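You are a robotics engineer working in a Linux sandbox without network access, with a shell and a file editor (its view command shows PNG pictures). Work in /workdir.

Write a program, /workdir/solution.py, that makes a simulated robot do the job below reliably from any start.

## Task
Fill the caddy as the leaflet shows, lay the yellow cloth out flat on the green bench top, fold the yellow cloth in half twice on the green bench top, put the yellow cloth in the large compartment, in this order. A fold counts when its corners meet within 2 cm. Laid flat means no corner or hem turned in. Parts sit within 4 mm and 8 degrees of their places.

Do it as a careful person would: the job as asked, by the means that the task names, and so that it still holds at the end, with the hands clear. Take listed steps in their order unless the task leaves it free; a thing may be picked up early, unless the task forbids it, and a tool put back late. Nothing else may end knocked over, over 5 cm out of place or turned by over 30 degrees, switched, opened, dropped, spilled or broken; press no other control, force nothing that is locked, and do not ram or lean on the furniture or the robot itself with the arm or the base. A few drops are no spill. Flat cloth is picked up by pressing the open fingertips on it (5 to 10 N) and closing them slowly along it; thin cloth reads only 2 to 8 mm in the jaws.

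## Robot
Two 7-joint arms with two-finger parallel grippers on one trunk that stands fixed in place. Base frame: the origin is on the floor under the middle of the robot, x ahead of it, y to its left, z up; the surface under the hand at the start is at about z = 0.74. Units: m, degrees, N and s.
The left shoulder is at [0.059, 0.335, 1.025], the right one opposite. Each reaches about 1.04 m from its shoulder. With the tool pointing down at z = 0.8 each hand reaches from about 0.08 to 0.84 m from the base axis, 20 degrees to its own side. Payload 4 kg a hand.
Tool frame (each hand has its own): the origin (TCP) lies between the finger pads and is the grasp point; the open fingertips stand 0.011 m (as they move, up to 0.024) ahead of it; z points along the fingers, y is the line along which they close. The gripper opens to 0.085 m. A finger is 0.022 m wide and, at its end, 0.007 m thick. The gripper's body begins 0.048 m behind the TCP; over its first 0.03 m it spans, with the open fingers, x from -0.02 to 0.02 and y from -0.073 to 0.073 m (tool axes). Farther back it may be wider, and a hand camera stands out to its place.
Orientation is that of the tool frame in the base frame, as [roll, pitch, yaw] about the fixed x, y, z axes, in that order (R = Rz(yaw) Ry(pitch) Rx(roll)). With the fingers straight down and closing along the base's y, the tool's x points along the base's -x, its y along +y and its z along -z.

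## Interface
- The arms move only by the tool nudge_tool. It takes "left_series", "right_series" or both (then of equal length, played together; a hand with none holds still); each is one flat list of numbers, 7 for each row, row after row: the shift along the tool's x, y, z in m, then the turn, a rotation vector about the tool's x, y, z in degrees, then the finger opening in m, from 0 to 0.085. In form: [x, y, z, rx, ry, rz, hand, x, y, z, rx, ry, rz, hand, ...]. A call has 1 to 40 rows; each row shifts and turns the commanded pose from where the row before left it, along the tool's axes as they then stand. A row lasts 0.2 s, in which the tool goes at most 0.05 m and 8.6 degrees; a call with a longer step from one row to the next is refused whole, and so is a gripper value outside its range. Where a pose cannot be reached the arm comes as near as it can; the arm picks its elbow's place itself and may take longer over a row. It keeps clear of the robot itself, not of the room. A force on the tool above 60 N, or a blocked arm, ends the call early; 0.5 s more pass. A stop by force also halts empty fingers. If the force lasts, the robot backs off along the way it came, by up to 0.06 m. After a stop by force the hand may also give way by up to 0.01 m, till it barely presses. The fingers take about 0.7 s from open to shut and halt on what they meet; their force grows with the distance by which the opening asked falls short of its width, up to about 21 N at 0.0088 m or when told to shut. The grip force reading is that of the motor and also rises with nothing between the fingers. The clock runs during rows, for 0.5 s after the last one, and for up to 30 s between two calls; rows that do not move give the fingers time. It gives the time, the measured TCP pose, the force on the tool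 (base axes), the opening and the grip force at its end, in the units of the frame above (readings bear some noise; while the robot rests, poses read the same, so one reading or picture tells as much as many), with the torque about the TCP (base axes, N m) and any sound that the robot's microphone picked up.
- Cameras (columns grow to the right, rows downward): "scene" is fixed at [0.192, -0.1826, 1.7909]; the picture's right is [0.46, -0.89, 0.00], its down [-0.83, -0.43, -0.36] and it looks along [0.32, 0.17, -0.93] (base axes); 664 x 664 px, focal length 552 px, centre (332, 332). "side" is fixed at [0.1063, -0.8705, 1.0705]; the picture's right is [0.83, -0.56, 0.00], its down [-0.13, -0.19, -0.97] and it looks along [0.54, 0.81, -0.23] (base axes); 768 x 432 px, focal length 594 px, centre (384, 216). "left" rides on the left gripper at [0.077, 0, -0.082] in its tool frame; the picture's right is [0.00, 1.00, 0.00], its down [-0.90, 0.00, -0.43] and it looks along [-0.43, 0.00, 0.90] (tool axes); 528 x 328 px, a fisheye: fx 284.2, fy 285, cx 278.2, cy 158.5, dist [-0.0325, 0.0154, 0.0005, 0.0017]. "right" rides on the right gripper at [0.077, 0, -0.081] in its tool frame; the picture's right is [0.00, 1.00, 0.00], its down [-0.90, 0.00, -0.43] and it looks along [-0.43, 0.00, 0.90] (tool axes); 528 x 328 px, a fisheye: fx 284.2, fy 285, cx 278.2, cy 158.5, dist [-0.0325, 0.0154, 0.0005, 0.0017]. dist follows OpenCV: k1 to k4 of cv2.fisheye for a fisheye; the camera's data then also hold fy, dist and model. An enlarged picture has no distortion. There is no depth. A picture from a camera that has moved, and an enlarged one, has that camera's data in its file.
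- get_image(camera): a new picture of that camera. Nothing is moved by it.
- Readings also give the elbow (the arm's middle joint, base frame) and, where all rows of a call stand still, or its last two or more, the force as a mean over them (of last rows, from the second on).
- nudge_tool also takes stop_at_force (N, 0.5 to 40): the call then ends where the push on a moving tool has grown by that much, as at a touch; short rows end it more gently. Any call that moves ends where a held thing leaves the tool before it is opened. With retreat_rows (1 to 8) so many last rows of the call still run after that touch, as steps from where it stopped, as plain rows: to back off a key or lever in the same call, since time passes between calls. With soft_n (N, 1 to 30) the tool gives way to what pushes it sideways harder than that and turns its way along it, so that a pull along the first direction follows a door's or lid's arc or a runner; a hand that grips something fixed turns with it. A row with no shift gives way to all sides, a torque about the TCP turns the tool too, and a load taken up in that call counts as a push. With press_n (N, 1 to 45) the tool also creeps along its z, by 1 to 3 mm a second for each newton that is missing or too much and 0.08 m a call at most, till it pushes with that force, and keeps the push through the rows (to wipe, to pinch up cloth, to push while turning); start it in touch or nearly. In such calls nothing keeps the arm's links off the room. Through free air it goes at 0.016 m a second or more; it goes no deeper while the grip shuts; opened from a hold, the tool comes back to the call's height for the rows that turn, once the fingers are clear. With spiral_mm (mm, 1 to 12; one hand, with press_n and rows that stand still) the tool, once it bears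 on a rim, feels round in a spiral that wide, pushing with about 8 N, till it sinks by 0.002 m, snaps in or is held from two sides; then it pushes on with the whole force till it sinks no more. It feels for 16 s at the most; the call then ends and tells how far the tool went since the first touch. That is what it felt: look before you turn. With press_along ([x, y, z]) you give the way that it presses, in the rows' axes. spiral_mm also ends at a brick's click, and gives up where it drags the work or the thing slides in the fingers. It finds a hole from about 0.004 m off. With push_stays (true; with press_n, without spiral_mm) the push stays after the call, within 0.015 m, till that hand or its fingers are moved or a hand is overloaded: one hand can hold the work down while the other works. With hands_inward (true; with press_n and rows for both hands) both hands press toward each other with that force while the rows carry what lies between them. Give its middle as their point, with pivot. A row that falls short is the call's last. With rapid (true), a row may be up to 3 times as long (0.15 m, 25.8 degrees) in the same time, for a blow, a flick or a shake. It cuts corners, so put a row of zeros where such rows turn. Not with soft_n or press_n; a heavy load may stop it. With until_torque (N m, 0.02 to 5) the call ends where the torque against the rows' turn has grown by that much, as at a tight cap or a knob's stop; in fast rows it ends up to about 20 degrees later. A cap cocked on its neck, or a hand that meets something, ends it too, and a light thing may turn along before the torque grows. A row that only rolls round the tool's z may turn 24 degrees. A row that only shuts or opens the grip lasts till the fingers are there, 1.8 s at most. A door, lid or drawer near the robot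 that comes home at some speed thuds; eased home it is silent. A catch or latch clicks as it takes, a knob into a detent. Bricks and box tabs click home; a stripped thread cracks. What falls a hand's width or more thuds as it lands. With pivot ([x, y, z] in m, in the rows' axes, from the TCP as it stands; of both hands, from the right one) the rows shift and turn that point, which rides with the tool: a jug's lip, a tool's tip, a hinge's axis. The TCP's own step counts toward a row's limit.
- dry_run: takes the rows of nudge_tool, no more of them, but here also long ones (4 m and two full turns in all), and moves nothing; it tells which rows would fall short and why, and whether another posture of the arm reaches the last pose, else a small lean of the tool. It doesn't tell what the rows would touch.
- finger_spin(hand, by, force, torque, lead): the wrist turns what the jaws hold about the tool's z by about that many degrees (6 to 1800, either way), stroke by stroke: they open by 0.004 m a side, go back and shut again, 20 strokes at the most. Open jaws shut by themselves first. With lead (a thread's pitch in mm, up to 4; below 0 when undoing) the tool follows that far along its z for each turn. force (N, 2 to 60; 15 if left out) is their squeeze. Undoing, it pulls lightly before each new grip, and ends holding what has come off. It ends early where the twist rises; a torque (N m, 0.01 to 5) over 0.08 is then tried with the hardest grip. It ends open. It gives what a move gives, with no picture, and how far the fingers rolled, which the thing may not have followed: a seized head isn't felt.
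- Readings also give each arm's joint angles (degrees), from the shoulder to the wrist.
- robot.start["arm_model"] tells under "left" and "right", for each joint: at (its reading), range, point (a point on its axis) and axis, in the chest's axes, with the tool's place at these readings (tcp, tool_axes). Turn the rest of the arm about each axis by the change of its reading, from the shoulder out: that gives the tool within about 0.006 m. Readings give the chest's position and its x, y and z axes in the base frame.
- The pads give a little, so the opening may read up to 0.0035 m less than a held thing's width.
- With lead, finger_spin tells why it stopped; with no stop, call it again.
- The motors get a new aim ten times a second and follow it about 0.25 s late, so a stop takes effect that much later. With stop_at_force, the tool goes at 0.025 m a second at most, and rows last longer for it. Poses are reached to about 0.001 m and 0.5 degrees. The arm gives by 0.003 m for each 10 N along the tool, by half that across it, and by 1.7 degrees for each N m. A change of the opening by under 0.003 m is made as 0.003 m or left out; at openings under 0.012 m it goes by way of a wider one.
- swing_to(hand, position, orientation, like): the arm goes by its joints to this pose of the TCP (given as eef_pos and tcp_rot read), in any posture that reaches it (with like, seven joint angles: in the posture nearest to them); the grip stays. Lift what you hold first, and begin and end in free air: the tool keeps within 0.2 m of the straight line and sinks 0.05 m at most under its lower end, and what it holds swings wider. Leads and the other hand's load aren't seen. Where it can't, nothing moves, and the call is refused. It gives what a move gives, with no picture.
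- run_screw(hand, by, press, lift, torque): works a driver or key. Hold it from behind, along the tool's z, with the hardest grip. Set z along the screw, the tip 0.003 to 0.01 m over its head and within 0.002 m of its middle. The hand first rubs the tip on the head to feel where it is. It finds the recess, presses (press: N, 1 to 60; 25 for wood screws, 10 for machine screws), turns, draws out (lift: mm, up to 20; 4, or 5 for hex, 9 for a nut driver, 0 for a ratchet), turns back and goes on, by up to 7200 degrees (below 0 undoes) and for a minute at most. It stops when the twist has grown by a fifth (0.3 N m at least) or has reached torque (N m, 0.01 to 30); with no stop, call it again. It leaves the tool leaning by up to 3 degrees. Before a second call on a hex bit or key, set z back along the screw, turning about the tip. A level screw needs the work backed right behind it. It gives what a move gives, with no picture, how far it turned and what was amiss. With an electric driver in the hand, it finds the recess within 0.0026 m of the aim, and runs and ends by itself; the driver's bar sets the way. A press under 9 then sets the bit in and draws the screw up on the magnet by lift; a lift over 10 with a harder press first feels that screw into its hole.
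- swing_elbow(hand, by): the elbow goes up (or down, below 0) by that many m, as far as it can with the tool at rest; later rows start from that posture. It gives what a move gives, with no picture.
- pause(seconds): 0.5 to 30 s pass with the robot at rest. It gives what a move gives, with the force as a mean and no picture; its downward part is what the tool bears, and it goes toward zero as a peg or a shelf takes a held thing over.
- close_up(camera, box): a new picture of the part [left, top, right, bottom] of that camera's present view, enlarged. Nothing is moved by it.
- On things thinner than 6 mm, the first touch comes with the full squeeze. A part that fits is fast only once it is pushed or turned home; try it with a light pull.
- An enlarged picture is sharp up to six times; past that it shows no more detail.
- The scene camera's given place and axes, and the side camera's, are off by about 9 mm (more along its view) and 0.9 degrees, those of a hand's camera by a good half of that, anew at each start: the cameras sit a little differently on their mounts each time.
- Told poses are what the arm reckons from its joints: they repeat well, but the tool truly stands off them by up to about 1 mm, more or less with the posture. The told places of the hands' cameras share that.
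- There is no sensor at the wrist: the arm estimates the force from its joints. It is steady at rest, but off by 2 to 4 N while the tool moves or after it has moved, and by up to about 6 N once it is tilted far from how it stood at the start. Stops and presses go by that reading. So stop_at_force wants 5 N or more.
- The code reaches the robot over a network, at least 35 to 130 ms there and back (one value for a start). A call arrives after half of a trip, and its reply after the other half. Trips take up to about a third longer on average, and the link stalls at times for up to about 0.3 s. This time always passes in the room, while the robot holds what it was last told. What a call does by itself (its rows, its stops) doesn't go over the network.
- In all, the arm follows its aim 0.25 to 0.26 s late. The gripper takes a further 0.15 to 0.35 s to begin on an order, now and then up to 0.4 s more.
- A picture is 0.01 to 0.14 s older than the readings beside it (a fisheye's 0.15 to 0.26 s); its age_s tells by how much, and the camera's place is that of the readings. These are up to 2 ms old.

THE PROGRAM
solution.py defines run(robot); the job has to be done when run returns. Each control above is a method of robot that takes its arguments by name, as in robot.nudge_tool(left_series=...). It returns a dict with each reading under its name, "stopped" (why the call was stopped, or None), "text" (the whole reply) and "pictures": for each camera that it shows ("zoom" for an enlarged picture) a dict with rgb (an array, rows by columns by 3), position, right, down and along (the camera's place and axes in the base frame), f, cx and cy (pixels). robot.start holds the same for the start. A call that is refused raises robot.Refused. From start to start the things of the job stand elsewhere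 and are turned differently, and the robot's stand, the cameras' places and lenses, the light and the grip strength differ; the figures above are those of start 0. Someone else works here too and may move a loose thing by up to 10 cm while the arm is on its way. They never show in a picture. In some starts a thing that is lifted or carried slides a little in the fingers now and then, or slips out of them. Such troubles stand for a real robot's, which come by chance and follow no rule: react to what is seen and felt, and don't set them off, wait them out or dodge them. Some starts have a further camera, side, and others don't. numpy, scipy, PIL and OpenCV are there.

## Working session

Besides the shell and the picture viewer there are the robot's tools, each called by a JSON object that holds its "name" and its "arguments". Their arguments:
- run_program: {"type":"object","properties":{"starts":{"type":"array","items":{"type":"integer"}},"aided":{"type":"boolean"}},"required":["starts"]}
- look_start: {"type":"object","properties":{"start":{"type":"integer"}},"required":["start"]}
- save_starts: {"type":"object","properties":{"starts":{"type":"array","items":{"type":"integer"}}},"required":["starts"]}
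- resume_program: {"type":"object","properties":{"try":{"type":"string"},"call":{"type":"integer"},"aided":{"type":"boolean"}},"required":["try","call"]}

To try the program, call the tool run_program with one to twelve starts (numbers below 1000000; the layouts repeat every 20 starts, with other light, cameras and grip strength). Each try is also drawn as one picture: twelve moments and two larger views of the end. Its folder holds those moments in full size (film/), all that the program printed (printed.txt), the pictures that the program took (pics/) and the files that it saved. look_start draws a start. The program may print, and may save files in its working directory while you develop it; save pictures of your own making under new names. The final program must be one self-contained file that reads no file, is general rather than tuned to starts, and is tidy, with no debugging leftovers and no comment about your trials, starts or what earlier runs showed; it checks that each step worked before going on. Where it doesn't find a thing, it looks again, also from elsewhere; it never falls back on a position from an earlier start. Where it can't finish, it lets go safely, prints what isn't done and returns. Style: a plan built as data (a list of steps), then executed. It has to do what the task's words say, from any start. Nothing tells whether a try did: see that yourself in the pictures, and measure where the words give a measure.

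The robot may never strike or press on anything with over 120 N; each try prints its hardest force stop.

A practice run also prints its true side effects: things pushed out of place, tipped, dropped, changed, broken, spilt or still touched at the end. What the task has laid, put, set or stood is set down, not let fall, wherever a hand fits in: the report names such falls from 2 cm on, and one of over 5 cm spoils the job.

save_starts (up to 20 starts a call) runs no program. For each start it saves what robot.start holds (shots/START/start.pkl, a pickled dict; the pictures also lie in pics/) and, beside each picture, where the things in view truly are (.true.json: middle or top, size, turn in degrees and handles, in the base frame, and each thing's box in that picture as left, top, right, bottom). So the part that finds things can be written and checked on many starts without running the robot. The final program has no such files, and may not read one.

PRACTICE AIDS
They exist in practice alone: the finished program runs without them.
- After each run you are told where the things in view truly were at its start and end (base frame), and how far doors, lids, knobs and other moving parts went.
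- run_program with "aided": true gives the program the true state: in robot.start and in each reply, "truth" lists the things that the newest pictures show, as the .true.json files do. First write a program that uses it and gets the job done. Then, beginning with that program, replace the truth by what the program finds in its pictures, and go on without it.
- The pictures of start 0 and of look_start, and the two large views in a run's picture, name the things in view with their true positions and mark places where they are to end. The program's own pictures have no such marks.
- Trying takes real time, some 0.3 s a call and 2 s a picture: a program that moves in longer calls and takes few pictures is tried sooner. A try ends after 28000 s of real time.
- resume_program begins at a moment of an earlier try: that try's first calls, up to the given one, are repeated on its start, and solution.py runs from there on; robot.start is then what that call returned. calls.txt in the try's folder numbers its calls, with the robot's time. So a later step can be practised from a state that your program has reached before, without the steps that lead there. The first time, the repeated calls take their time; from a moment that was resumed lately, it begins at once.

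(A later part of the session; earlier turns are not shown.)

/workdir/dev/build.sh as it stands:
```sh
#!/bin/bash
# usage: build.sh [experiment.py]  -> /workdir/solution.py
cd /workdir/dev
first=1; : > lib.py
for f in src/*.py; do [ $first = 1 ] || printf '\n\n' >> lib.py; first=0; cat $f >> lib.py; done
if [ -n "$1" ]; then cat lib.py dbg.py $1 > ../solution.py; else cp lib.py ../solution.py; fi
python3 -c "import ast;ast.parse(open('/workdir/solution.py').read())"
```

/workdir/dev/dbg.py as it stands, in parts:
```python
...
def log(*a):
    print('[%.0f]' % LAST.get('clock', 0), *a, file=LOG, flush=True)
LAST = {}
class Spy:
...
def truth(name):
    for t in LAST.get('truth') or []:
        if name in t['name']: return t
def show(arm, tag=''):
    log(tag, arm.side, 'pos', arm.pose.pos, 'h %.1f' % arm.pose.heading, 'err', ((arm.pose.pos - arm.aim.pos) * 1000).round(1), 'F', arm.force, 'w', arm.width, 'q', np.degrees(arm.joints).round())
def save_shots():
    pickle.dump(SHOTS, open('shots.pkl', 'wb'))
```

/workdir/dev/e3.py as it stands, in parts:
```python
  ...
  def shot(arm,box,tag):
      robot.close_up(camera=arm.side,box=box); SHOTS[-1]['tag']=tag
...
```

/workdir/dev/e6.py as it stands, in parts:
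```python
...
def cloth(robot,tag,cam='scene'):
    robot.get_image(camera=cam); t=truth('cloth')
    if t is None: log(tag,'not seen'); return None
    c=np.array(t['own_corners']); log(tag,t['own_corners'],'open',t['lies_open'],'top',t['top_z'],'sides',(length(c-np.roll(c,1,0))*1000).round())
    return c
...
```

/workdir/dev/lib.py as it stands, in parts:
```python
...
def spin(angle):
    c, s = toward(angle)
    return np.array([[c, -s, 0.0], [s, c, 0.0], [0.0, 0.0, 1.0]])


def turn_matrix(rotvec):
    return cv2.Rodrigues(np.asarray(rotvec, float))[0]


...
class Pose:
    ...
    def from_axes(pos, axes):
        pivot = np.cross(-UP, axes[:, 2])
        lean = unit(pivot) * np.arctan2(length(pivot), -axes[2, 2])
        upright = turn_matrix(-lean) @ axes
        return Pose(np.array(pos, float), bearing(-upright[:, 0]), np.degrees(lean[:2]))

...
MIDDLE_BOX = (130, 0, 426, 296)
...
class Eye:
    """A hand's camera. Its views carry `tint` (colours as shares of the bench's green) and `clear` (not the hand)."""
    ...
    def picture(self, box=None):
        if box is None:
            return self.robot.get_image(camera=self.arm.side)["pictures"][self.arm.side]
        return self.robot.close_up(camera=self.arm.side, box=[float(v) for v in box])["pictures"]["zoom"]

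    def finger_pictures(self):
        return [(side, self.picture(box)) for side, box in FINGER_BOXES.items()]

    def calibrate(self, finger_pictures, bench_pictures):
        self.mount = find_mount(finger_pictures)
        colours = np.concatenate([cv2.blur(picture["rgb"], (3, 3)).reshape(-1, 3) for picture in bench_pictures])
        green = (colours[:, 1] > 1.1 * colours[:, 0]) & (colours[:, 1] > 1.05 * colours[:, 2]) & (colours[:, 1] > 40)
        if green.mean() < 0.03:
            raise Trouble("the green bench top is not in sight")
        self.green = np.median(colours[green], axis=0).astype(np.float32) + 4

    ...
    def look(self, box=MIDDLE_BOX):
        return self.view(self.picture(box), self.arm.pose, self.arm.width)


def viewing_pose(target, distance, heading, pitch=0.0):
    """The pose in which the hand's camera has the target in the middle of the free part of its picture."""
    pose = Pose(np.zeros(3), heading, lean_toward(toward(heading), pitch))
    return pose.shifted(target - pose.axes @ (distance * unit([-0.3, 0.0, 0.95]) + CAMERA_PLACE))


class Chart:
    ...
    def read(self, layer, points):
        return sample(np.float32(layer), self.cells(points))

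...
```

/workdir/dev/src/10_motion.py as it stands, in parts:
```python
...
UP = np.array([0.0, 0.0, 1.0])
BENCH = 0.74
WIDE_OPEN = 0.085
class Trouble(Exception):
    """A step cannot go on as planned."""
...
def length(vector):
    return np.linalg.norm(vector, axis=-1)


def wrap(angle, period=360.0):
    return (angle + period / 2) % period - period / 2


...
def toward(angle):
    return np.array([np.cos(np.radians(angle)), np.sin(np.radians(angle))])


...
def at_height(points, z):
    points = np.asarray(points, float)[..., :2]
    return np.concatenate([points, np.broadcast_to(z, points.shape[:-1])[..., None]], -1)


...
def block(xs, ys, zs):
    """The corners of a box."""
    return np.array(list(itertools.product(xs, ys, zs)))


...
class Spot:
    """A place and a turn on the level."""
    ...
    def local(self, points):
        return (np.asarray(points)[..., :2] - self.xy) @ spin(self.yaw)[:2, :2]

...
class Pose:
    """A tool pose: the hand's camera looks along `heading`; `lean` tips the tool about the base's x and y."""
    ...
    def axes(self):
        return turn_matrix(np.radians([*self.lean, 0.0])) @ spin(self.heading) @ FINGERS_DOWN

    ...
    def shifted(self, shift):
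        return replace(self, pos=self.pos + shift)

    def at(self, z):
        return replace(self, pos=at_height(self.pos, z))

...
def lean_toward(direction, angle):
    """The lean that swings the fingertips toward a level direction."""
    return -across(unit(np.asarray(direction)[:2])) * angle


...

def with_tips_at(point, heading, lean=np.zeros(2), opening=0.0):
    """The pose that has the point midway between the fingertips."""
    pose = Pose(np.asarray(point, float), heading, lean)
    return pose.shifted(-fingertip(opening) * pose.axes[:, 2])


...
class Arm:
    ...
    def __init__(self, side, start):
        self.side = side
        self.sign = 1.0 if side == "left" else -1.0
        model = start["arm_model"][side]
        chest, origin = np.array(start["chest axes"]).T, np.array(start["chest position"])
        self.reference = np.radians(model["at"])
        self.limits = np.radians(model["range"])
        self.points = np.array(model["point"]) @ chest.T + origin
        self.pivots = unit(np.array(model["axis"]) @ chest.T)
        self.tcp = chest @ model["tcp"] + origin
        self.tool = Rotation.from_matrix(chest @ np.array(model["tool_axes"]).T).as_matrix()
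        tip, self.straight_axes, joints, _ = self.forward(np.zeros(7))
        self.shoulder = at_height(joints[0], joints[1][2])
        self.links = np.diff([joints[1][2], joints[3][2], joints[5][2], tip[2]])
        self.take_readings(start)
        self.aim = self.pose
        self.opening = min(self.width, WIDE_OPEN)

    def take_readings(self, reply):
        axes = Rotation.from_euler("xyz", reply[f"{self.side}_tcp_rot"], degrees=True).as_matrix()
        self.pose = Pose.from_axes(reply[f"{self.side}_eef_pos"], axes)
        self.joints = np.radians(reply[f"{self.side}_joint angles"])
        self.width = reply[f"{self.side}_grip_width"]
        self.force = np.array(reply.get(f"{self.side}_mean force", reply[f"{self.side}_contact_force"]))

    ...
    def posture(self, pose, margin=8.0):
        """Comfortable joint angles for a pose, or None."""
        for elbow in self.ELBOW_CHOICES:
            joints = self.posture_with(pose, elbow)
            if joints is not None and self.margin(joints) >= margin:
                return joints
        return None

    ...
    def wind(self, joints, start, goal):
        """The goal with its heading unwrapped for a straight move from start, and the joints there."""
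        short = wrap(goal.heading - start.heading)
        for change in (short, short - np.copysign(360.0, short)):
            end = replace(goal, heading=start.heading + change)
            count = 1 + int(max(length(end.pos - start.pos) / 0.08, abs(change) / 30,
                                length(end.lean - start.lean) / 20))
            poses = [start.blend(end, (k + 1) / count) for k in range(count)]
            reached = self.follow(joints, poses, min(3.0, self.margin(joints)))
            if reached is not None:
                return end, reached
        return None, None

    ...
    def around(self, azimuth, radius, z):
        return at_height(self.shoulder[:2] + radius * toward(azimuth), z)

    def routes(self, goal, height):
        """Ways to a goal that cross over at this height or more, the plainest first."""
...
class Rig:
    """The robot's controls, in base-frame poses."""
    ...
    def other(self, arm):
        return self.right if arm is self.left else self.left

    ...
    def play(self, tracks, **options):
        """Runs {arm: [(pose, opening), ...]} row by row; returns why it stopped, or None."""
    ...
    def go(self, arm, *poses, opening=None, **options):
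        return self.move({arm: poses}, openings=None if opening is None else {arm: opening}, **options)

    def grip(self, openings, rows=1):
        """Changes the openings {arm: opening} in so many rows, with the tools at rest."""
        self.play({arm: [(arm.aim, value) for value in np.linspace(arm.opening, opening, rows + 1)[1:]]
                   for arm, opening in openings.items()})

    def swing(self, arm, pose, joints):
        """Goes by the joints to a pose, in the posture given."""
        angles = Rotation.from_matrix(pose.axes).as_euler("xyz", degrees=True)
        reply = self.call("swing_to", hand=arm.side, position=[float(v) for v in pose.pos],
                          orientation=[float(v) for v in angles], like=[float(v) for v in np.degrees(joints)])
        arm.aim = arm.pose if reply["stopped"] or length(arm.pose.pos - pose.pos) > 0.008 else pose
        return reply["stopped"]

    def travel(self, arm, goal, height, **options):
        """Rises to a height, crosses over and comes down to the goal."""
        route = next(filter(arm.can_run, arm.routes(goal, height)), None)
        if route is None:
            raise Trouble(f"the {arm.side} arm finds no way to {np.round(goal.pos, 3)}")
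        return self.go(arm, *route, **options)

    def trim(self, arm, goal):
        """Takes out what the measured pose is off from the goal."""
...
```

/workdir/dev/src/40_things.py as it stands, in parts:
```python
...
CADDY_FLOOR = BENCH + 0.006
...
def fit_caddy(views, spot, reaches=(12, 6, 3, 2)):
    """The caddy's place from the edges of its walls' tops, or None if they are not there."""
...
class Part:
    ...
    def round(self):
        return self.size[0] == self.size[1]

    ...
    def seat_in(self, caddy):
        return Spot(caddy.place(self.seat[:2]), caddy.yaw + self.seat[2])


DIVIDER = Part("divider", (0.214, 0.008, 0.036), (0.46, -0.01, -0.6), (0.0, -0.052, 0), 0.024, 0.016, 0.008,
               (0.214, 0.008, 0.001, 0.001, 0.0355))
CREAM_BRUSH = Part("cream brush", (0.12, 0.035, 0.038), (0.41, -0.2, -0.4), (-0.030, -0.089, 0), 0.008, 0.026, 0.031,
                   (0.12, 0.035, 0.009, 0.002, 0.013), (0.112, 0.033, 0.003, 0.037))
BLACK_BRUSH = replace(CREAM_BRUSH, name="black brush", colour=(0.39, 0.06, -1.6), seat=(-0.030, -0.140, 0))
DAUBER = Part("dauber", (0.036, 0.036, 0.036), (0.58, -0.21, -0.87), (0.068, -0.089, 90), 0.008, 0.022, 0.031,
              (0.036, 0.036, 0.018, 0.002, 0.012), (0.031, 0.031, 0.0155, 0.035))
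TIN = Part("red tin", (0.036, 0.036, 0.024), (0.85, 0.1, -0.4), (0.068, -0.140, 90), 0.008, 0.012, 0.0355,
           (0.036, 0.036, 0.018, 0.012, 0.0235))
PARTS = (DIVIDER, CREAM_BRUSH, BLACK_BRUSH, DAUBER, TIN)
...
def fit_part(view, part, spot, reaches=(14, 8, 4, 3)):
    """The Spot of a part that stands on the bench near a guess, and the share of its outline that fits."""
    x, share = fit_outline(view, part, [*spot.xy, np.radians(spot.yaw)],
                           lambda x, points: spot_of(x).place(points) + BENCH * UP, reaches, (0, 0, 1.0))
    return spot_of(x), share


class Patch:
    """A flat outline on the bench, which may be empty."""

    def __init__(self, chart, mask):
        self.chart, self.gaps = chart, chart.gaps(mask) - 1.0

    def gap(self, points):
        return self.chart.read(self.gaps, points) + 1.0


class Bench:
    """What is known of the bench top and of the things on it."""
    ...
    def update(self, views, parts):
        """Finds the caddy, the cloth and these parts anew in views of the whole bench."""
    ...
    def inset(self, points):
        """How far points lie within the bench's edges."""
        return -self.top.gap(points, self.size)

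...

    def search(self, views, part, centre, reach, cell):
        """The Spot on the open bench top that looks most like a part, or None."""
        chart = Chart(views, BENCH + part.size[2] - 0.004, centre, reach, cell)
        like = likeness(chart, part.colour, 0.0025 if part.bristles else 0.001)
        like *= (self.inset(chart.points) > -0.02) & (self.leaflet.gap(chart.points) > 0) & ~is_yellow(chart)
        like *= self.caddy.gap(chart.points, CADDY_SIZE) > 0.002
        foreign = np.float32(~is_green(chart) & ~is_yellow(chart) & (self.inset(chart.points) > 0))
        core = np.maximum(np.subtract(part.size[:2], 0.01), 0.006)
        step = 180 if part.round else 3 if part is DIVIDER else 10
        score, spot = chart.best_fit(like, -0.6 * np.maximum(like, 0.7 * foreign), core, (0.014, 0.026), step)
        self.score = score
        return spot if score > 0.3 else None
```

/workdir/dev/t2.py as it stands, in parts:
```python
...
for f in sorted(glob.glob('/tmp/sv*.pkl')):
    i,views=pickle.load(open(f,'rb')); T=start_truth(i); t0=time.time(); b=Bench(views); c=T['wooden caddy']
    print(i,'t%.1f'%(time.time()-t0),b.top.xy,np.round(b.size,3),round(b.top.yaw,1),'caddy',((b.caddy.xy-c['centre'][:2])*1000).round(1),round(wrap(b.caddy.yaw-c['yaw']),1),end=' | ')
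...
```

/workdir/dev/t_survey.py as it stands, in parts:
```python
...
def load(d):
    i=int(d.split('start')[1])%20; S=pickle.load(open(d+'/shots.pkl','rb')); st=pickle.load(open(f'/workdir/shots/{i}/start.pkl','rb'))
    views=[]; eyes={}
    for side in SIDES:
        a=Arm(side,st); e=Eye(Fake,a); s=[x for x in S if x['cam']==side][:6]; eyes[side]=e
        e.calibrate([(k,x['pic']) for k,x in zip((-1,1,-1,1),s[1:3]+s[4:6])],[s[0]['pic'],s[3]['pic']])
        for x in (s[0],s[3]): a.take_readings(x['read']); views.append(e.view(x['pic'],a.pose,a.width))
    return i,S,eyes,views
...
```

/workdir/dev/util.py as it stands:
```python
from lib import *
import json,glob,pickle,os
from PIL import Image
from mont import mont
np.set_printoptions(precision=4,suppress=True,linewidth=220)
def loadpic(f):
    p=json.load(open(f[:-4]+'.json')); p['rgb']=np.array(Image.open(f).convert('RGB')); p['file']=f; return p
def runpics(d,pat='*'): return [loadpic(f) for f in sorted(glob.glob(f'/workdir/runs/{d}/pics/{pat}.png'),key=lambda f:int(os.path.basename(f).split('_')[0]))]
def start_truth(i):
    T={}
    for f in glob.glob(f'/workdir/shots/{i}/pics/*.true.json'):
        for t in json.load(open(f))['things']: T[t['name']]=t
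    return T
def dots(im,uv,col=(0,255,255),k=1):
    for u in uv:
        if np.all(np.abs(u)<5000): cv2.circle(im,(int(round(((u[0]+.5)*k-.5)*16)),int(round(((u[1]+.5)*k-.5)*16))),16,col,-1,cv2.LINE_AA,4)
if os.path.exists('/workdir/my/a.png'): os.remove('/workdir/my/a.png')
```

```bash
cd /workdir/dev; python3 - <<'EOF'
s=open('src/40_things.py').read()
s=s.replace("(0.12, 0.035, 0.009, 0.002, 0.013), (0.112, 0.033, 0.003, 0.037))","(0.12, 0.035, 0.008, 0.003, 0.012), (0.110, 0.029, 0.002, 0.036))")
s=s.replace("(0.036, 0.036, 0.018, 0.002, 0.012), (0.031","(0.036, 0.036, 0.018, 0.001, 0.012), (0.031").replace("(0.036, 0.036, 0.018, 0.012, 0.0235))","(0.036, 0.036, 0.018, 0.014, 0.022))")
s=s.replace('''    def search(self''','''    def hand_room(self, pose):
        """How far a hand in this pose keeps from the leaflet, which leans back."""
        centres, radii = pose.pos + HAND_BALLS[:, :3] @ pose.axes.T, HAND_BALLS[:, 3]
        gaps = self.leaflet.gap(centres - np.outer(centres[:, 2] - BENCH, [0.35, 0.0, 0.0]))
        return float(np.min(np.maximum(gaps, centres[:, 2] - LEAFLET_TOP) - radii))

    def search(self''')
s=s.replace('''class Patch:''','''LEAFLET_TOP = BENCH + 0.27


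class Patch:''')
open('src/40_things.py','w').write(s)
s=open('src/10_motion.py').read()
s=s.replace('''def with_tips_at(''','''# Balls (x, y, z, radius in the tool frame) that stand for the fingers, the gripper, its camera and the wrist.
HAND_BALLS = np.array([(0, 0.025, 0, 0.025), (0, -0.025, 0, 0.025), (0, 0.04, -0.05, 0.035), (0, -0.04, -0.05, 0.035),
                       (0, 0, -0.11, 0.05), (0.077, 0, -0.095, 0.035), (0, 0, -0.22, 0.09)])


def with_tips_at(''')
s=s.replace('''        self.take_readings(start)
        self.aim''','''        self.room = lambda pose: 1.0
        self.take_readings(start)
        self.aim''')
s=s.replace('''        """Comfortable joint angles for a pose, or None."""
''','''        """Comfortable joint angles for a pose that is clear of the room, or None."""
        if self.room(pose) < 0.004:
            return None
''')
s=s.replace('''            if reached is not None:
                return end''','''            if reached is not None and min(map(self.room, poses)) > min(0.0, self.room(start) - 0.002):
                return end''')
open('src/10_motion.py','w').write(s)
EOF
cat > src/50_workplace.py <<'EOF'
# ---------------------------------------------------------------- the arms at the bench

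CRUISE = BENCH + 0.13


class Workplace:
    """The arms, their cameras and what these have shown of the bench."""

    def __init__(self, robot):
        self.rig = Rig(robot)
        self.arms = list(self.rig.arms.values())
        self.eyes = {arm: Eye(self.rig, arm) for arm in self.arms}
        self.bench = None

    @staticmethod
    def stations(arm, shift=(0.0, 0.0)):
        """Poses from which an arm sees its half of the bench, the inner one first."""
        targets = [at_height(np.add((0.5, arm.sign * y), shift), BENCH) for y in (0.16, 0.5)]
        return [viewing_pose(target, 0.47, arm.sign * 90, -16) for target in targets]

    def reach(self, arm, pose, **options):
        """Takes an empty hand to a pose, by the joints where rows cannot get it there."""
        if any(map(arm.can_run, arm.routes(pose, CRUISE))):
            stopped = self.rig.travel(arm, pose, CRUISE, **options)
        else:
            self.rig.go(arm, arm.aim.at(max(arm.aim.pos[2], CRUISE)), **options)
            stopped = self.rig.swing(arm, pose, arm.posture(pose))
        if stopped:
            raise Trouble(f"the {arm.side} arm was stopped on its way: {stopped}")

    def park(self, arm):
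        home = Pose(arm.around(arm.sign * 47, 0.40, 1.02), arm.sign * 110)
        if length(arm.aim.pos - home.pos) > 0.02:
            self.reach(arm, home, speed=0.24)

    def get_ready(self):
        """Brings the arms into a known posture, calibrates their cameras and finds everything on the bench."""
        views = []
        for arm in self.arms:
            outer = self.stations(arm)[1]
            self.rig.swing(arm, outer, arm.posture(outer))
        for arm, eye in self.eyes.items():
            shots, fingers = [], []
            for pose in self.stations(arm):
                self.reach(arm, pose, opening=WIDE_OPEN, still=3)
                shots.append((eye.picture(), arm.pose, arm.width))
                fingers += eye.finger_pictures()
            eye.calibrate(fingers, [shot[0] for shot in shots])
            views += [eye.view(*shot) for shot in shots]
        self.bench = Bench(views)
        for arm in self.arms:
            arm.room = self.bench.hand_room

    def survey(self, parts, shift=(0.0, 0.0)):
        """Looks over the whole bench again."""
        views = []
        for arm, eye in self.eyes.items():
            self.park(self.rig.other(arm))
            for pose in self.stations(arm, shift):
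                self.reach(arm, pose, opening=WIDE_OPEN, still=3, speed=0.24)
                views.append(eye.look(None))
        self.bench.update(views, parts)
        return views

    def viewpoint(self, arm, target, distance, heading):
        """A pose from which an arm sees a target from above, with about this heading, or None."""
        options = itertools.product((0, 30, -30, 60, -60, 90, -90, 135, -135, 180), (0, -15, 12, 24, 36))
        for turn, pitch in sorted(options, key=lambda option: abs(option[0]) / 6 + abs(option[1] + 5)):
            pose = viewing_pose(target, distance, heading + turn, pitch)
            if arm.posture(pose, 10) is not None:
                return pose
        return None

    def look_at(self, arm, target, distance, heading, box=MIDDLE_BOX):
        pose = self.viewpoint(arm, target, distance, heading)
        if pose is None:
            raise Trouble(f"the {arm.side} hand cannot get a view of {np.round(target, 2)}")
        self.park(self.rig.other(arm))
        self.reach(arm, pose, opening=WIDE_OPEN, still=3, speed=0.24)
        return self.eyes[arm].look(box)
EOF
cat > src/60_filling.py <<'EOF'
# ---------------------------------------------------------------- filling the caddy

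class Mishap(Exception):
    """Something went amiss that a fresh look and another go can mend."""


@dataclass(frozen=True)
class Grasp:
    """How a hand holds a part: pitched about the closing line, and `shift` off its middle toward the camera."""
    arm: Arm
    part: Part
    pitch: float
    shift: float

    def pose(self, spot, foot):
        """The tool's pose when the part stands at a Spot, turned like the hand's heading, with its foot so high."""
        tips = at_height(spot.place([-self.shift, 0.0]), foot + self.part.tips + 0.008 * abs(toward(self.pitch)[1]))
        return with_tips_at(tips, spot.yaw, lean_toward(toward(spot.yaw), self.pitch), self.part.gauge)

    def strain(self, spot):
        """The wrist's angle when it stands the part at a Spot, or None if it cannot."""
        postures = [self.arm.posture(self.pose(spot, BENCH + height)) for height in (0.0, 0.085)]
        return None if any(joints is None for joints in postures) else float(np.degrees(postures[0][6]))

    def solid(self, points):
        """Points of the held part in the tool's frame."""
        pose = self.pose(Spot(np.zeros(2)), 0.0)
        return (points - pose.pos) @ pose.axes


@dataclass(frozen=True)
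class Transfer:
    grasp: Grasp
    source: Spot
    goal: Spot
    seats: bool


class Filler:
    """Takes parts from the bench to their places in the caddy."""

    PITCHES = (0, 7, -7, 14, -14, 22, -22)
    GOES = 10

    def __init__(self, place):
        self.place, self.rig, self.bench = place, place.rig, place.bench
        self.seated = []

    def fit(self, part):
        for _ in range(self.GOES):
            try:
                if self.attempt(part):
                    self.seated.append(part)
                    return
            except Mishap as mishap:
                print(f"{part.name}: {mishap}")
        raise Trouble(f"the {part.name} does not get into its place")

    def attempt(self, part):
        """Moves a part to its seat or to where the other hand can take it; tells whether it is seated."""
        self.find(part)
        transfer = self.plan(part)
        arm = transfer.grasp.arm
        self.examine(arm, part, transfer.source.yaw)
        transfer = self.plan(part)
        if transfer.grasp.arm is not arm:
            return False
        grasp = self.pick(transfer.grasp, transfer.source)
        if not transfer.seats:
            self.set_down(grasp, transfer.goal)
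            return False
        self.insert(grasp, transfer.goal)
        return True

    # ---- finding

    def find(self, part):
        for shift in ((0.0, 0.0), (-0.06, 0.03)):
            if part not in self.bench.spots:
                self.place.survey([p for p in PARTS if p not in self.seated], shift)
        if part not in self.bench.spots:
            raise Trouble(f"the {part.name} is not in sight")

    def examine(self, arm, part, heading):
        """Measures from close by where a part stands."""
        for _ in range(3):
            guess = self.bench.spots.pop(part)
            view = self.place.look_at(arm, at_height(guess.xy, BENCH + 0.02), 0.17 + 0.4 * part.size[0], heading)
            spot = self.bench.search([view], part, guess.xy, 0.2, 0.0015)
            if spot is None:
                raise Mishap("it is not where it was")
            fitted, share = fit_part(view, part, spot)
            self.bench.spots[part] = fitted if share > 0.4 else spot
            log('examine',part.name,round(share,2),off(part,fitted),off(part,spot))
            if share > 0.4 and length(spot.xy - guess.xy) < 0.04:
                return
        raise Trouble(f"the {part.name} does not stand as it should")

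    # ---- planning

    def finger_room(self, grasp, spot):
        side = grasp.part.size[1] / 2 + 0.015
        fingers = block((-grasp.shift - 0.011, -grasp.shift + 0.011), (-side - 0.012, -side, side, side + 0.012), [0])
        return float(self.bench.room(spot.place(fingers), but=grasp.part).min())

    def ways(self, grasp, spot, step):
        """The turns of a Spot, `step` apart, at which a grasp works, each with its wrist angle."""
        turned = [replace(spot, yaw=spot.yaw + turn) for turn in range(0, 360, step)]
        return [(way, strain) for way in turned if (strain := grasp.strain(way)) is not None]

    def transfer(self, arm, part, source, goal, seats):
        """The easiest way for an arm to take a part from one Spot to another, or None."""
        free = 30 if part.round else 180
        for pitch in self.PITCHES:
            grasp = Grasp(arm, part, pitch, 0.035 if part is DIVIDER else 0.0)
            goals = self.ways(grasp, goal, 180 if seats else free)
            sources = self.ways(grasp, source, free) if goals else []
            costs = [(abs(a - b) + 0.5 * abs(a) - 2e4 * min(self.finger_room(grasp, start), 0.015), start, end)
                     for start, a in sources for end, b in goals]
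            if costs:
                return Transfer(grasp, *min(costs, key=lambda cost: cost[0])[1:], seats)
        return None

    def free_spots(self, part, near):
        """Spots on the open bench with room for a part and for fingers, the nearest first."""
        grid = block(np.arange(-0.3, 0.31, 0.03), np.arange(-0.39, 0.4, 0.03), [0.0])[:, :2] + near
        outline = block(np.linspace(-0.5, 0.5, 7) * part.size[0], np.array([-0.5, 0.5]) * part.size[1], [0.0])
        spots = []
        for yaw in (0,) if part.round else (0, 45, 90, 135):
            points = grid[:, None] + Spot(np.zeros(2), yaw).place(outline[:, :2])
            room = np.minimum(self.bench.room(points, but=part), self.bench.inset(points)).min(1)
            spots += [(length(xy - near) - 4 * min(gap, 0.06), Spot(xy, yaw)) for xy, gap in zip(grid, room) if gap > 0.03]
        return [spot for _, spot in sorted(spots, key=lambda pair: pair[0])]

    def plan(self, part):
        """A Transfer to the part's seat, or else to a Spot from which one is possible."""
        source, seat = self.bench.spots[part], part.seat_in(self.bench.caddy)
        arms = sorted(self.place.arms, key=lambda arm: length(arm.shoulder[:2] - seat.xy))
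        direct = [way for arm in arms if (way := self.transfer(arm, part, source, seat, True))]
        if direct:
            return min(direct, key=lambda way: abs(way.grasp.pitch))
        for spot in self.free_spots(part, np.array([0.48, 0.0]))[:60]:
            givers = (self.transfer(arm, part, source, spot, False) for arm in arms[::-1])
            if self.transfer(arms[0], part, spot, seat, True) and (way := next(filter(None, givers), None)):
                return way
        raise Trouble(f"no hand can bring the {part.name} to its place")

    # ---- handling

    def holds(self, grasp):
        return abs(grasp.arm.width - grasp.part.gauge) < 0.0025 + 0.06 * grasp.part.gauge

    def let_go(self, arm):
        self.rig.grip({arm: arm.width + 0.007}, 2)
        self.rig.go(arm, arm.aim.shifted(0.045 * UP), speed=0.12)

    def pick(self, grasp, spot):
        """Grips a part where it stands; returns the grasp as it turned out."""
        arm, part, pose = grasp.arm, grasp.part, grasp.pose(spot, BENCH)
        spare = np.clip(2 * self.finger_room(grasp, spot) + 0.02, 0.012, 0.03)
        self.place.reach(arm, pose.shifted((part.size[2] - part.tips + 0.012) * UP), opening=part.size[1] + spare, still=1)
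        blocked = self.rig.go(arm, pose, speed=0.04, stop_at_force=8)
        if not blocked or arm.pose.pos[2] < pose.pos[2] + 0.003:
            self.rig.trim(arm, pose)
            self.rig.grip({arm: part.size[1]}, 2)
            self.rig.grip({arm: 0.0})
            if self.holds(grasp):
                hand = Spot(spot.xy + (arm.pose.pos - pose.pos)[:2], spot.yaw)
                found, share = fit_part(self.place.eyes[arm].look(), part, hand, (14, 8, 4))
                log('picked',part.name,arm.side,grasp.pitch,arm.width,round(share,2),(hand.local(found.xy)*1000).round(1),off(part,found))
                del self.bench.spots[part]
                return replace(grasp, shift=grasp.shift + (hand.local(found.xy)[0] if share > 0.4 else 0.0))
        self.let_go(arm)
        raise Mishap("the fingers did not get hold of it")

    def carry(self, grasp, spot):
        """Carries the held part to just over a Spot."""
        arm = grasp.arm
        line = np.linspace(arm.aim.pos[:2], spot.xy, 20)
        height = 0.085 if self.bench.cloth.gap(line).min() < grasp.part.size[0] / 2 + 0.04 else 0.056
        goal = grasp.pose(spot, BENCH + 0.056)
        stopped = self.rig.travel(arm, goal, goal.pos[2] + height - 0.056, speed=0.15, still=2)
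        if stopped or not self.holds(grasp):
            log('LOST',stopped,arm.width); show(arm); self.rig.robot.get_image(camera='scene'); log(tr(grasp.part))
            self.let_go(arm)
            raise Mishap("it slipped out of the fingers")

    def lower(self, arm, floor):
        """Feels down toward a tool height; returns how far above it the tool stays."""
        self.rig.go(arm, arm.aim.at(floor - 0.003), speed=0.03, stop_at_force=6)
        return arm.pose.pos[2] - floor

    def set_down(self, grasp, spot):
        arm, pose = grasp.arm, grasp.pose(spot, BENCH)
        self.carry(grasp, spot)
        self.rig.go(arm, pose.shifted(0.015 * UP), speed=0.08)
        self.lower(arm, pose.pos[2])
        self.let_go(arm)
        self.bench.spots[grasp.part] = spot

    def insert(self, grasp, seat):
        arm, part = grasp.arm, grasp.part
        turn = seat.yaw - part.seat_in(self.bench.caddy).yaw
        self.carry(grasp, seat)
        view = self.place.eyes[arm].look(None)
        caddy = fit_caddy([view], self.bench.caddy, (8, 6, 3, 2))
        log('hover',caddy and offc(caddy), 'in hand',inhand(grasp))
        self.place.eyes[arm].look()
        self.bench.caddy = caddy or self.bench.caddy
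        seat = part.seat_in(self.bench.caddy)
        pose = grasp.pose(replace(seat, yaw=seat.yaw + turn), CADDY_FLOOR)
        above = pose.shifted((part.rim + 0.003) * UP)
        self.rig.go(arm, above, speed=0.06, still=1)
        self.rig.trim(arm, above)
        show(arm,'above'); log(((arm.pose.pos-above.pos)*1000).round(1),round(wrap(arm.pose.heading-above.heading),2))
        left = self.lower(arm, pose.pos[2])
        log('left',round(left*1000,1),LAST[arm.side+'_wrist_torque'])
        if left > 0.003:
            down = [float(v) for v in -arm.aim.axes[2]]
            self.rig.play({arm: [(arm.aim, 0.0)] * 12}, press_n=8, spiral_mm=4, press_along=down)
            log('spiral',round((arm.pose.pos[2]-pose.pos[2])*1000,1),LAST['text'][:300])
        self.let_go(arm)
        self.place.look_at(arm, at_height(self.bench.caddy.place([0.0, -0.09]), CADDY_FLOOR), 0.28, arm.aim.heading)
        t=tr(part); c=truth('wooden caddy'); log('SEATED',part.name,t and ((Spot(np.array(c['centre'][:2]),c['yaw']).local(t['centre'])-part.seat[:2])*1000).round(1),t and round((t['centre'][2]-part.size[2]/2-CADDY_FLOOR)*1000),t and t.get('tilt'))
EOF
cat >> dbg.py <<'EOF'
NAMES={'divider':'divider','cream brush':'cream shoe brush','black brush':'black shoe brush','dauber':'round dauber','red tin':'red wax tin'}
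def tr(p): return truth(NAMES[p.name])
def off(p,s):
    t=tr(p)
    return t and ((s.local(t['centre'])*1000).round(1).tolist(),0 if p.round else round(float(wrap(s.yaw-t['yaw'],180)),1))
def offc(s):
    t=truth('wooden caddy')
    return t and ((s.local(t['centre'])*1000).round(1).tolist(),round(float(wrap(s.yaw-t['yaw'])),2))
def inhand(g):
    t=tr(g.part)
    return t and (((np.array(t['centre'])-g.arm.pose.pos)@g.arm.pose.axes-g.solid(np.array([0,0,g.part.size[2]/2])))*1000).round(1).tolist()+[t.get('tilt')]
EOF
cat > e8.py <<'EOF'
def run(robot):
  robot=Spy(robot)
  try:
    place=Workplace(robot); place.get_ready(); f=Filler(place)
    for p in PARTS: f.fit(p)
    for a in place.arms: place.park(a)
    log('FILLED',robot.n)
  except Trouble as e: log('TROUBLE',e); print(e)
  finally: save_shots()
EOF
./build.sh e8.py; cat > t5.py <<'EOF'
from util import *
import time
class R:
    def __init__(s,i): s.start=pickle.load(open(f'/workdir/shots/{i}/start.pkl','rb'))
for f in sorted(glob.glob('/tmp/sv*.pkl')):
    i,views=pickle.load(open(f,'rb')); pl=Workplace(R(i)); pl.bench=Bench(views)
    for a in pl.arms: a.room=pl.bench.hand_room
    F=Filler(pl); print(i,end=': ')
    for p in PARTS:
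        t0=time.time()
        try: t=F.plan(p); print(p.name[:3],t.grasp.arm.side[0],t.grasp.pitch,'seat' if t.seats else ('relay',t.goal.xy.round(2).tolist()),'room%.0f'%(F.finger_room(t.grasp,t.source)*1000),'%.1fs'%(time.time()-t0),end=' | ')
        except Trouble as e: print(e,end=' | ')
        del pl.bench.spots[p]
    print()
EOF
python3 t5.py
```

```text
0: div r 0 seat room41 0.0s | cre r 0 seat room96 0.0s | bla r 0 seat room89 0.0s | dau l 0 ('relay', [0.48, 0.0]) room49 0.1s | red r 0 seat room67 0.0s | 
10: div r 7 seat room41 0.0s | cre l 0 ('relay', [0.48, -0.03]) room80 0.1s | no hand can bring the black brush to its place | dau r 14 seat room27 0.1s | red r 14 seat room170 0.1s | 
11: div r 0 seat room136 0.0s | cre r 0 seat room73 0.0s | bla r 0 seat room140 0.0s | dau r 0 seat room26 0.1s | red r 0 seat room109 0.0s | 
15: div r 0 seat room198 0.0s | cre r 0 seat room113 0.0s | bla r 0 seat room85 0.0s | dau r 22 seat room-21 0.1s | red r 0 seat room32 0.0s | 
5: div r 0 seat room91 0.0s | cre r 0 seat room75 0.0s | bla r 0 seat room-13 0.0s | dau r 0 seat room231 0.0s | red r 7 seat room189 0.1s | 
7: div r 0 seat room28 0.0s | cre l 0 ('relay', [0.42, 0.0]) room57 0.1s | bla l 0 ('relay', [0.42, 0.0]) room57 0.1s | dau r 0 seat room59 0.0s | red r 7 seat room206 0.0s | 
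```

```bash
cd /workdir/dev; python3 - <<'EOF'
s=open('src/60_filling.py').read()
a=s.index('    def pose(self, spot, foot):'); b=s.index('    def solid(self')
s=s[:a]+'''    def pose(self, spot, foot, roll=0.0):
        """The tool's pose for the part at a Spot that is turned like the hand's heading; `roll` tips it on its side."""
        tips = [-self.shift, 0.0, self.part.tips + 0.008 * abs(toward(self.pitch)[1])]
        upright = with_tips_at(tips, 0.0, lean_toward((1.0, 0.0), self.pitch), self.part.gauge)
        turn = spin(spot.yaw) @ turn_matrix(np.radians([roll, 0.0, 0.0]))
        foot += abs(toward(roll)[1]) * self.part.size[1] / 2
        return Pose.from_axes(at_height(spot.xy, foot) + turn @ upright.pos, turn @ upright.axes)

    def strain(self, spot, roll):
        """The wrist's angle when it stands the part at a Spot, or None if it cannot."""
        postures = [self.arm.posture(self.pose(spot, BENCH + height, roll)) for height in (0.0, 0.07)]
        return None if any(joints is None for joints in postures) else float(np.degrees(postures[0][6]))

'''+s[b:]
s=s.replace('''    goal: Spot
    seats: bool
''','''    goal: Spot
    roll: float
    seats: bool
    cost: float
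''')
a=s.index('    def ways(self'); b=s.index('    def free_spots')
s=s[:a]+'''    def ways(self, grasp, spot, step, rolls=(0,)):
        """The turns of a Spot, `step` apart, at which a grasp works, each with its roll and its wrist angle."""
        turned = [replace(spot, yaw=spot.yaw + turn) for turn in range(0, 360, step)]
        return [(way, roll, strain) for way in turned for roll in rolls
                if (strain := grasp.strain(way, roll)) is not None]

    def transfer(self, arm, part, source, goal, seats):
        """The easiest way for an arm to take a part from one Spot to another, or None."""
        step = 30 if part.round else 180
        shifts = (0.035, 0.06) if part is DIVIDER else (0.0,) if part.round else (0.0, 0.03)
        rolls = (0, 5, -5, 9, -9) if seats and part is not DIVIDER else (0,)
        best = None
        for pitch, shift in itertools.product(self.PITCHES, shifts):
            grasp, base = Grasp(arm, part, pitch, shift), abs(pitch) + 150 * (shift - shifts[0])
            goals = self.ways(grasp, goal, 180 if seats else step, rolls) if not best or base < best.cost else []
            for start, _, first in self.ways(grasp, source, step) if goals else []:
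                cramped = 1200 * np.clip(0.012 - self.finger_room(grasp, start), 0.0, 0.03)
                for end, roll, last in goals:
                    cost = base + cramped + 2.5 * abs(roll) + (abs(first - last) + abs(first) / 2) / 100
                    if not best or cost < best.cost:
                        best = Transfer(grasp, start, end, roll, seats, cost)
        return best

'''+s[b:]
a=s.index('        direct = ['); b=s.index('    # ---- handling')
s=s[:a]+'''        options = [way for arm in arms if (way := self.transfer(arm, part, source, seat, True))]
        if all(way.cost > self.RELAY_COST for way in options):
            relays = (self.relay(arms, part, source, spot, seat) for spot in self.free_spots(part)[:40])
            options += itertools.islice(filter(None, relays), 3)
        if not options:
            raise Trouble(f"no hand can bring the {part.name} to its place")
        return min(options, key=lambda way: way.cost)

    def relay(self, arms, part, source, spot, seat):
        """The first of two Transfers that seat a part by way of a Spot, with the cost of both, or None."""
        second = self.transfer(arms[0], part, spot, seat, True)
        firsts = [way for arm in arms if second and (way := self.transfer(arm, part, source, spot, False))]
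        first = min(firsts, key=lambda way: way.cost, default=None)
        return first and replace(first, cost=first.cost + second.cost + self.RELAY_COST)

'''+s[b:]
s=s.replace("def free_spots(self, part, near):","def free_spots(self, part):").replace('''the nearest first."""
''','''those between the arms first."""
        near = np.array([0.48, 0.0])
''').replace("    GOES = 10\n","    RELAY_COST = 10\n    GOES = 10\n")
s=s.replace("self.insert(grasp, transfer.goal)","self.insert(grasp, transfer.goal, transfer.roll)").replace("def insert(self, grasp, seat):","def insert(self, grasp, seat, roll):").replace("self.carry(grasp, seat)","self.carry(grasp, seat, roll)").replace("def carry(self, grasp, spot):","def carry(self, grasp, spot, roll=0.0):").replace("goal = grasp.pose(spot, BENCH + 0.056)","goal = grasp.pose(spot, BENCH + 0.056, roll)").replace("yaw=seat.yaw + turn), CADDY_FLOOR)","yaw=seat.yaw + turn), CADDY_FLOOR, roll)")
open('src/60_filling.py','w').write(s)
EOF
./build.sh e8.py; sed -i "s/t.grasp.pitch,'seat'/t.grasp.pitch,t.grasp.shift,t.roll,'seat'/" t5.py; python3 t5.py
```

```text
0: div r 0 0.035 0 seat room41 0.0s | cre r 0 0.0 0 seat room96 0.1s | bla r 0 0.0 0 seat room89 0.1s | dau l 0 0.0 0 ('relay', [0.48, 0.0]) room49 1.2s | red r 0 0.0 0 seat room67 0.1s | 
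10: div r 0 0.06 0 seat room66 0.0s | cre l 0 0.0 0 ('relay', [0.48, -0.03]) room80 0.6s | bla r 0 0.03 5 seat room168 0.6s | dau l 0 0.0 0 ('relay', [0.48, -0.03]) room67 1.1s | red r -14 0.0 0 seat room170 1.1s | 
11: div r 0 0.035 0 seat room136 0.0s | cre r 0 0.0 0 seat room73 0.1s | bla r 0 0.0 0 seat room140 0.1s | dau r 0 0.0 0 seat room14 0.1s | red r 0 0.0 0 seat room109 0.1s | 
15: div r 0 0.035 0 seat room198 0.0s | cre r 0 0.0 0 seat room113 0.1s | bla r 0 0.0 0 seat room85 0.1s | dau l 0 0.0 0 ('relay', [0.51, 0.0]) room-7 1.9s | red r 0 0.0 0 seat room32 0.1s | 
5: div r 0 0.035 0 seat room91 0.0s | cre r 0 0.0 0 seat room75 0.2s | bla r 0 0.03 0 seat room10 0.3s | dau r 0 0.0 0 seat room231 0.1s | red r 7 0.0 0 seat room189 0.6s | 
7: div r 0 0.035 0 seat room28 0.0s | cre l 0 0.0 0 ('relay', [0.42, 0.03]) room57 0.7s | bla l 0 0.0 0 ('relay', [0.42, 0.03]) room57 0.7s | dau r 0 0.0 0 seat room59 0.1s | red r -7 0.0 0 seat room206 0.1s | 
```

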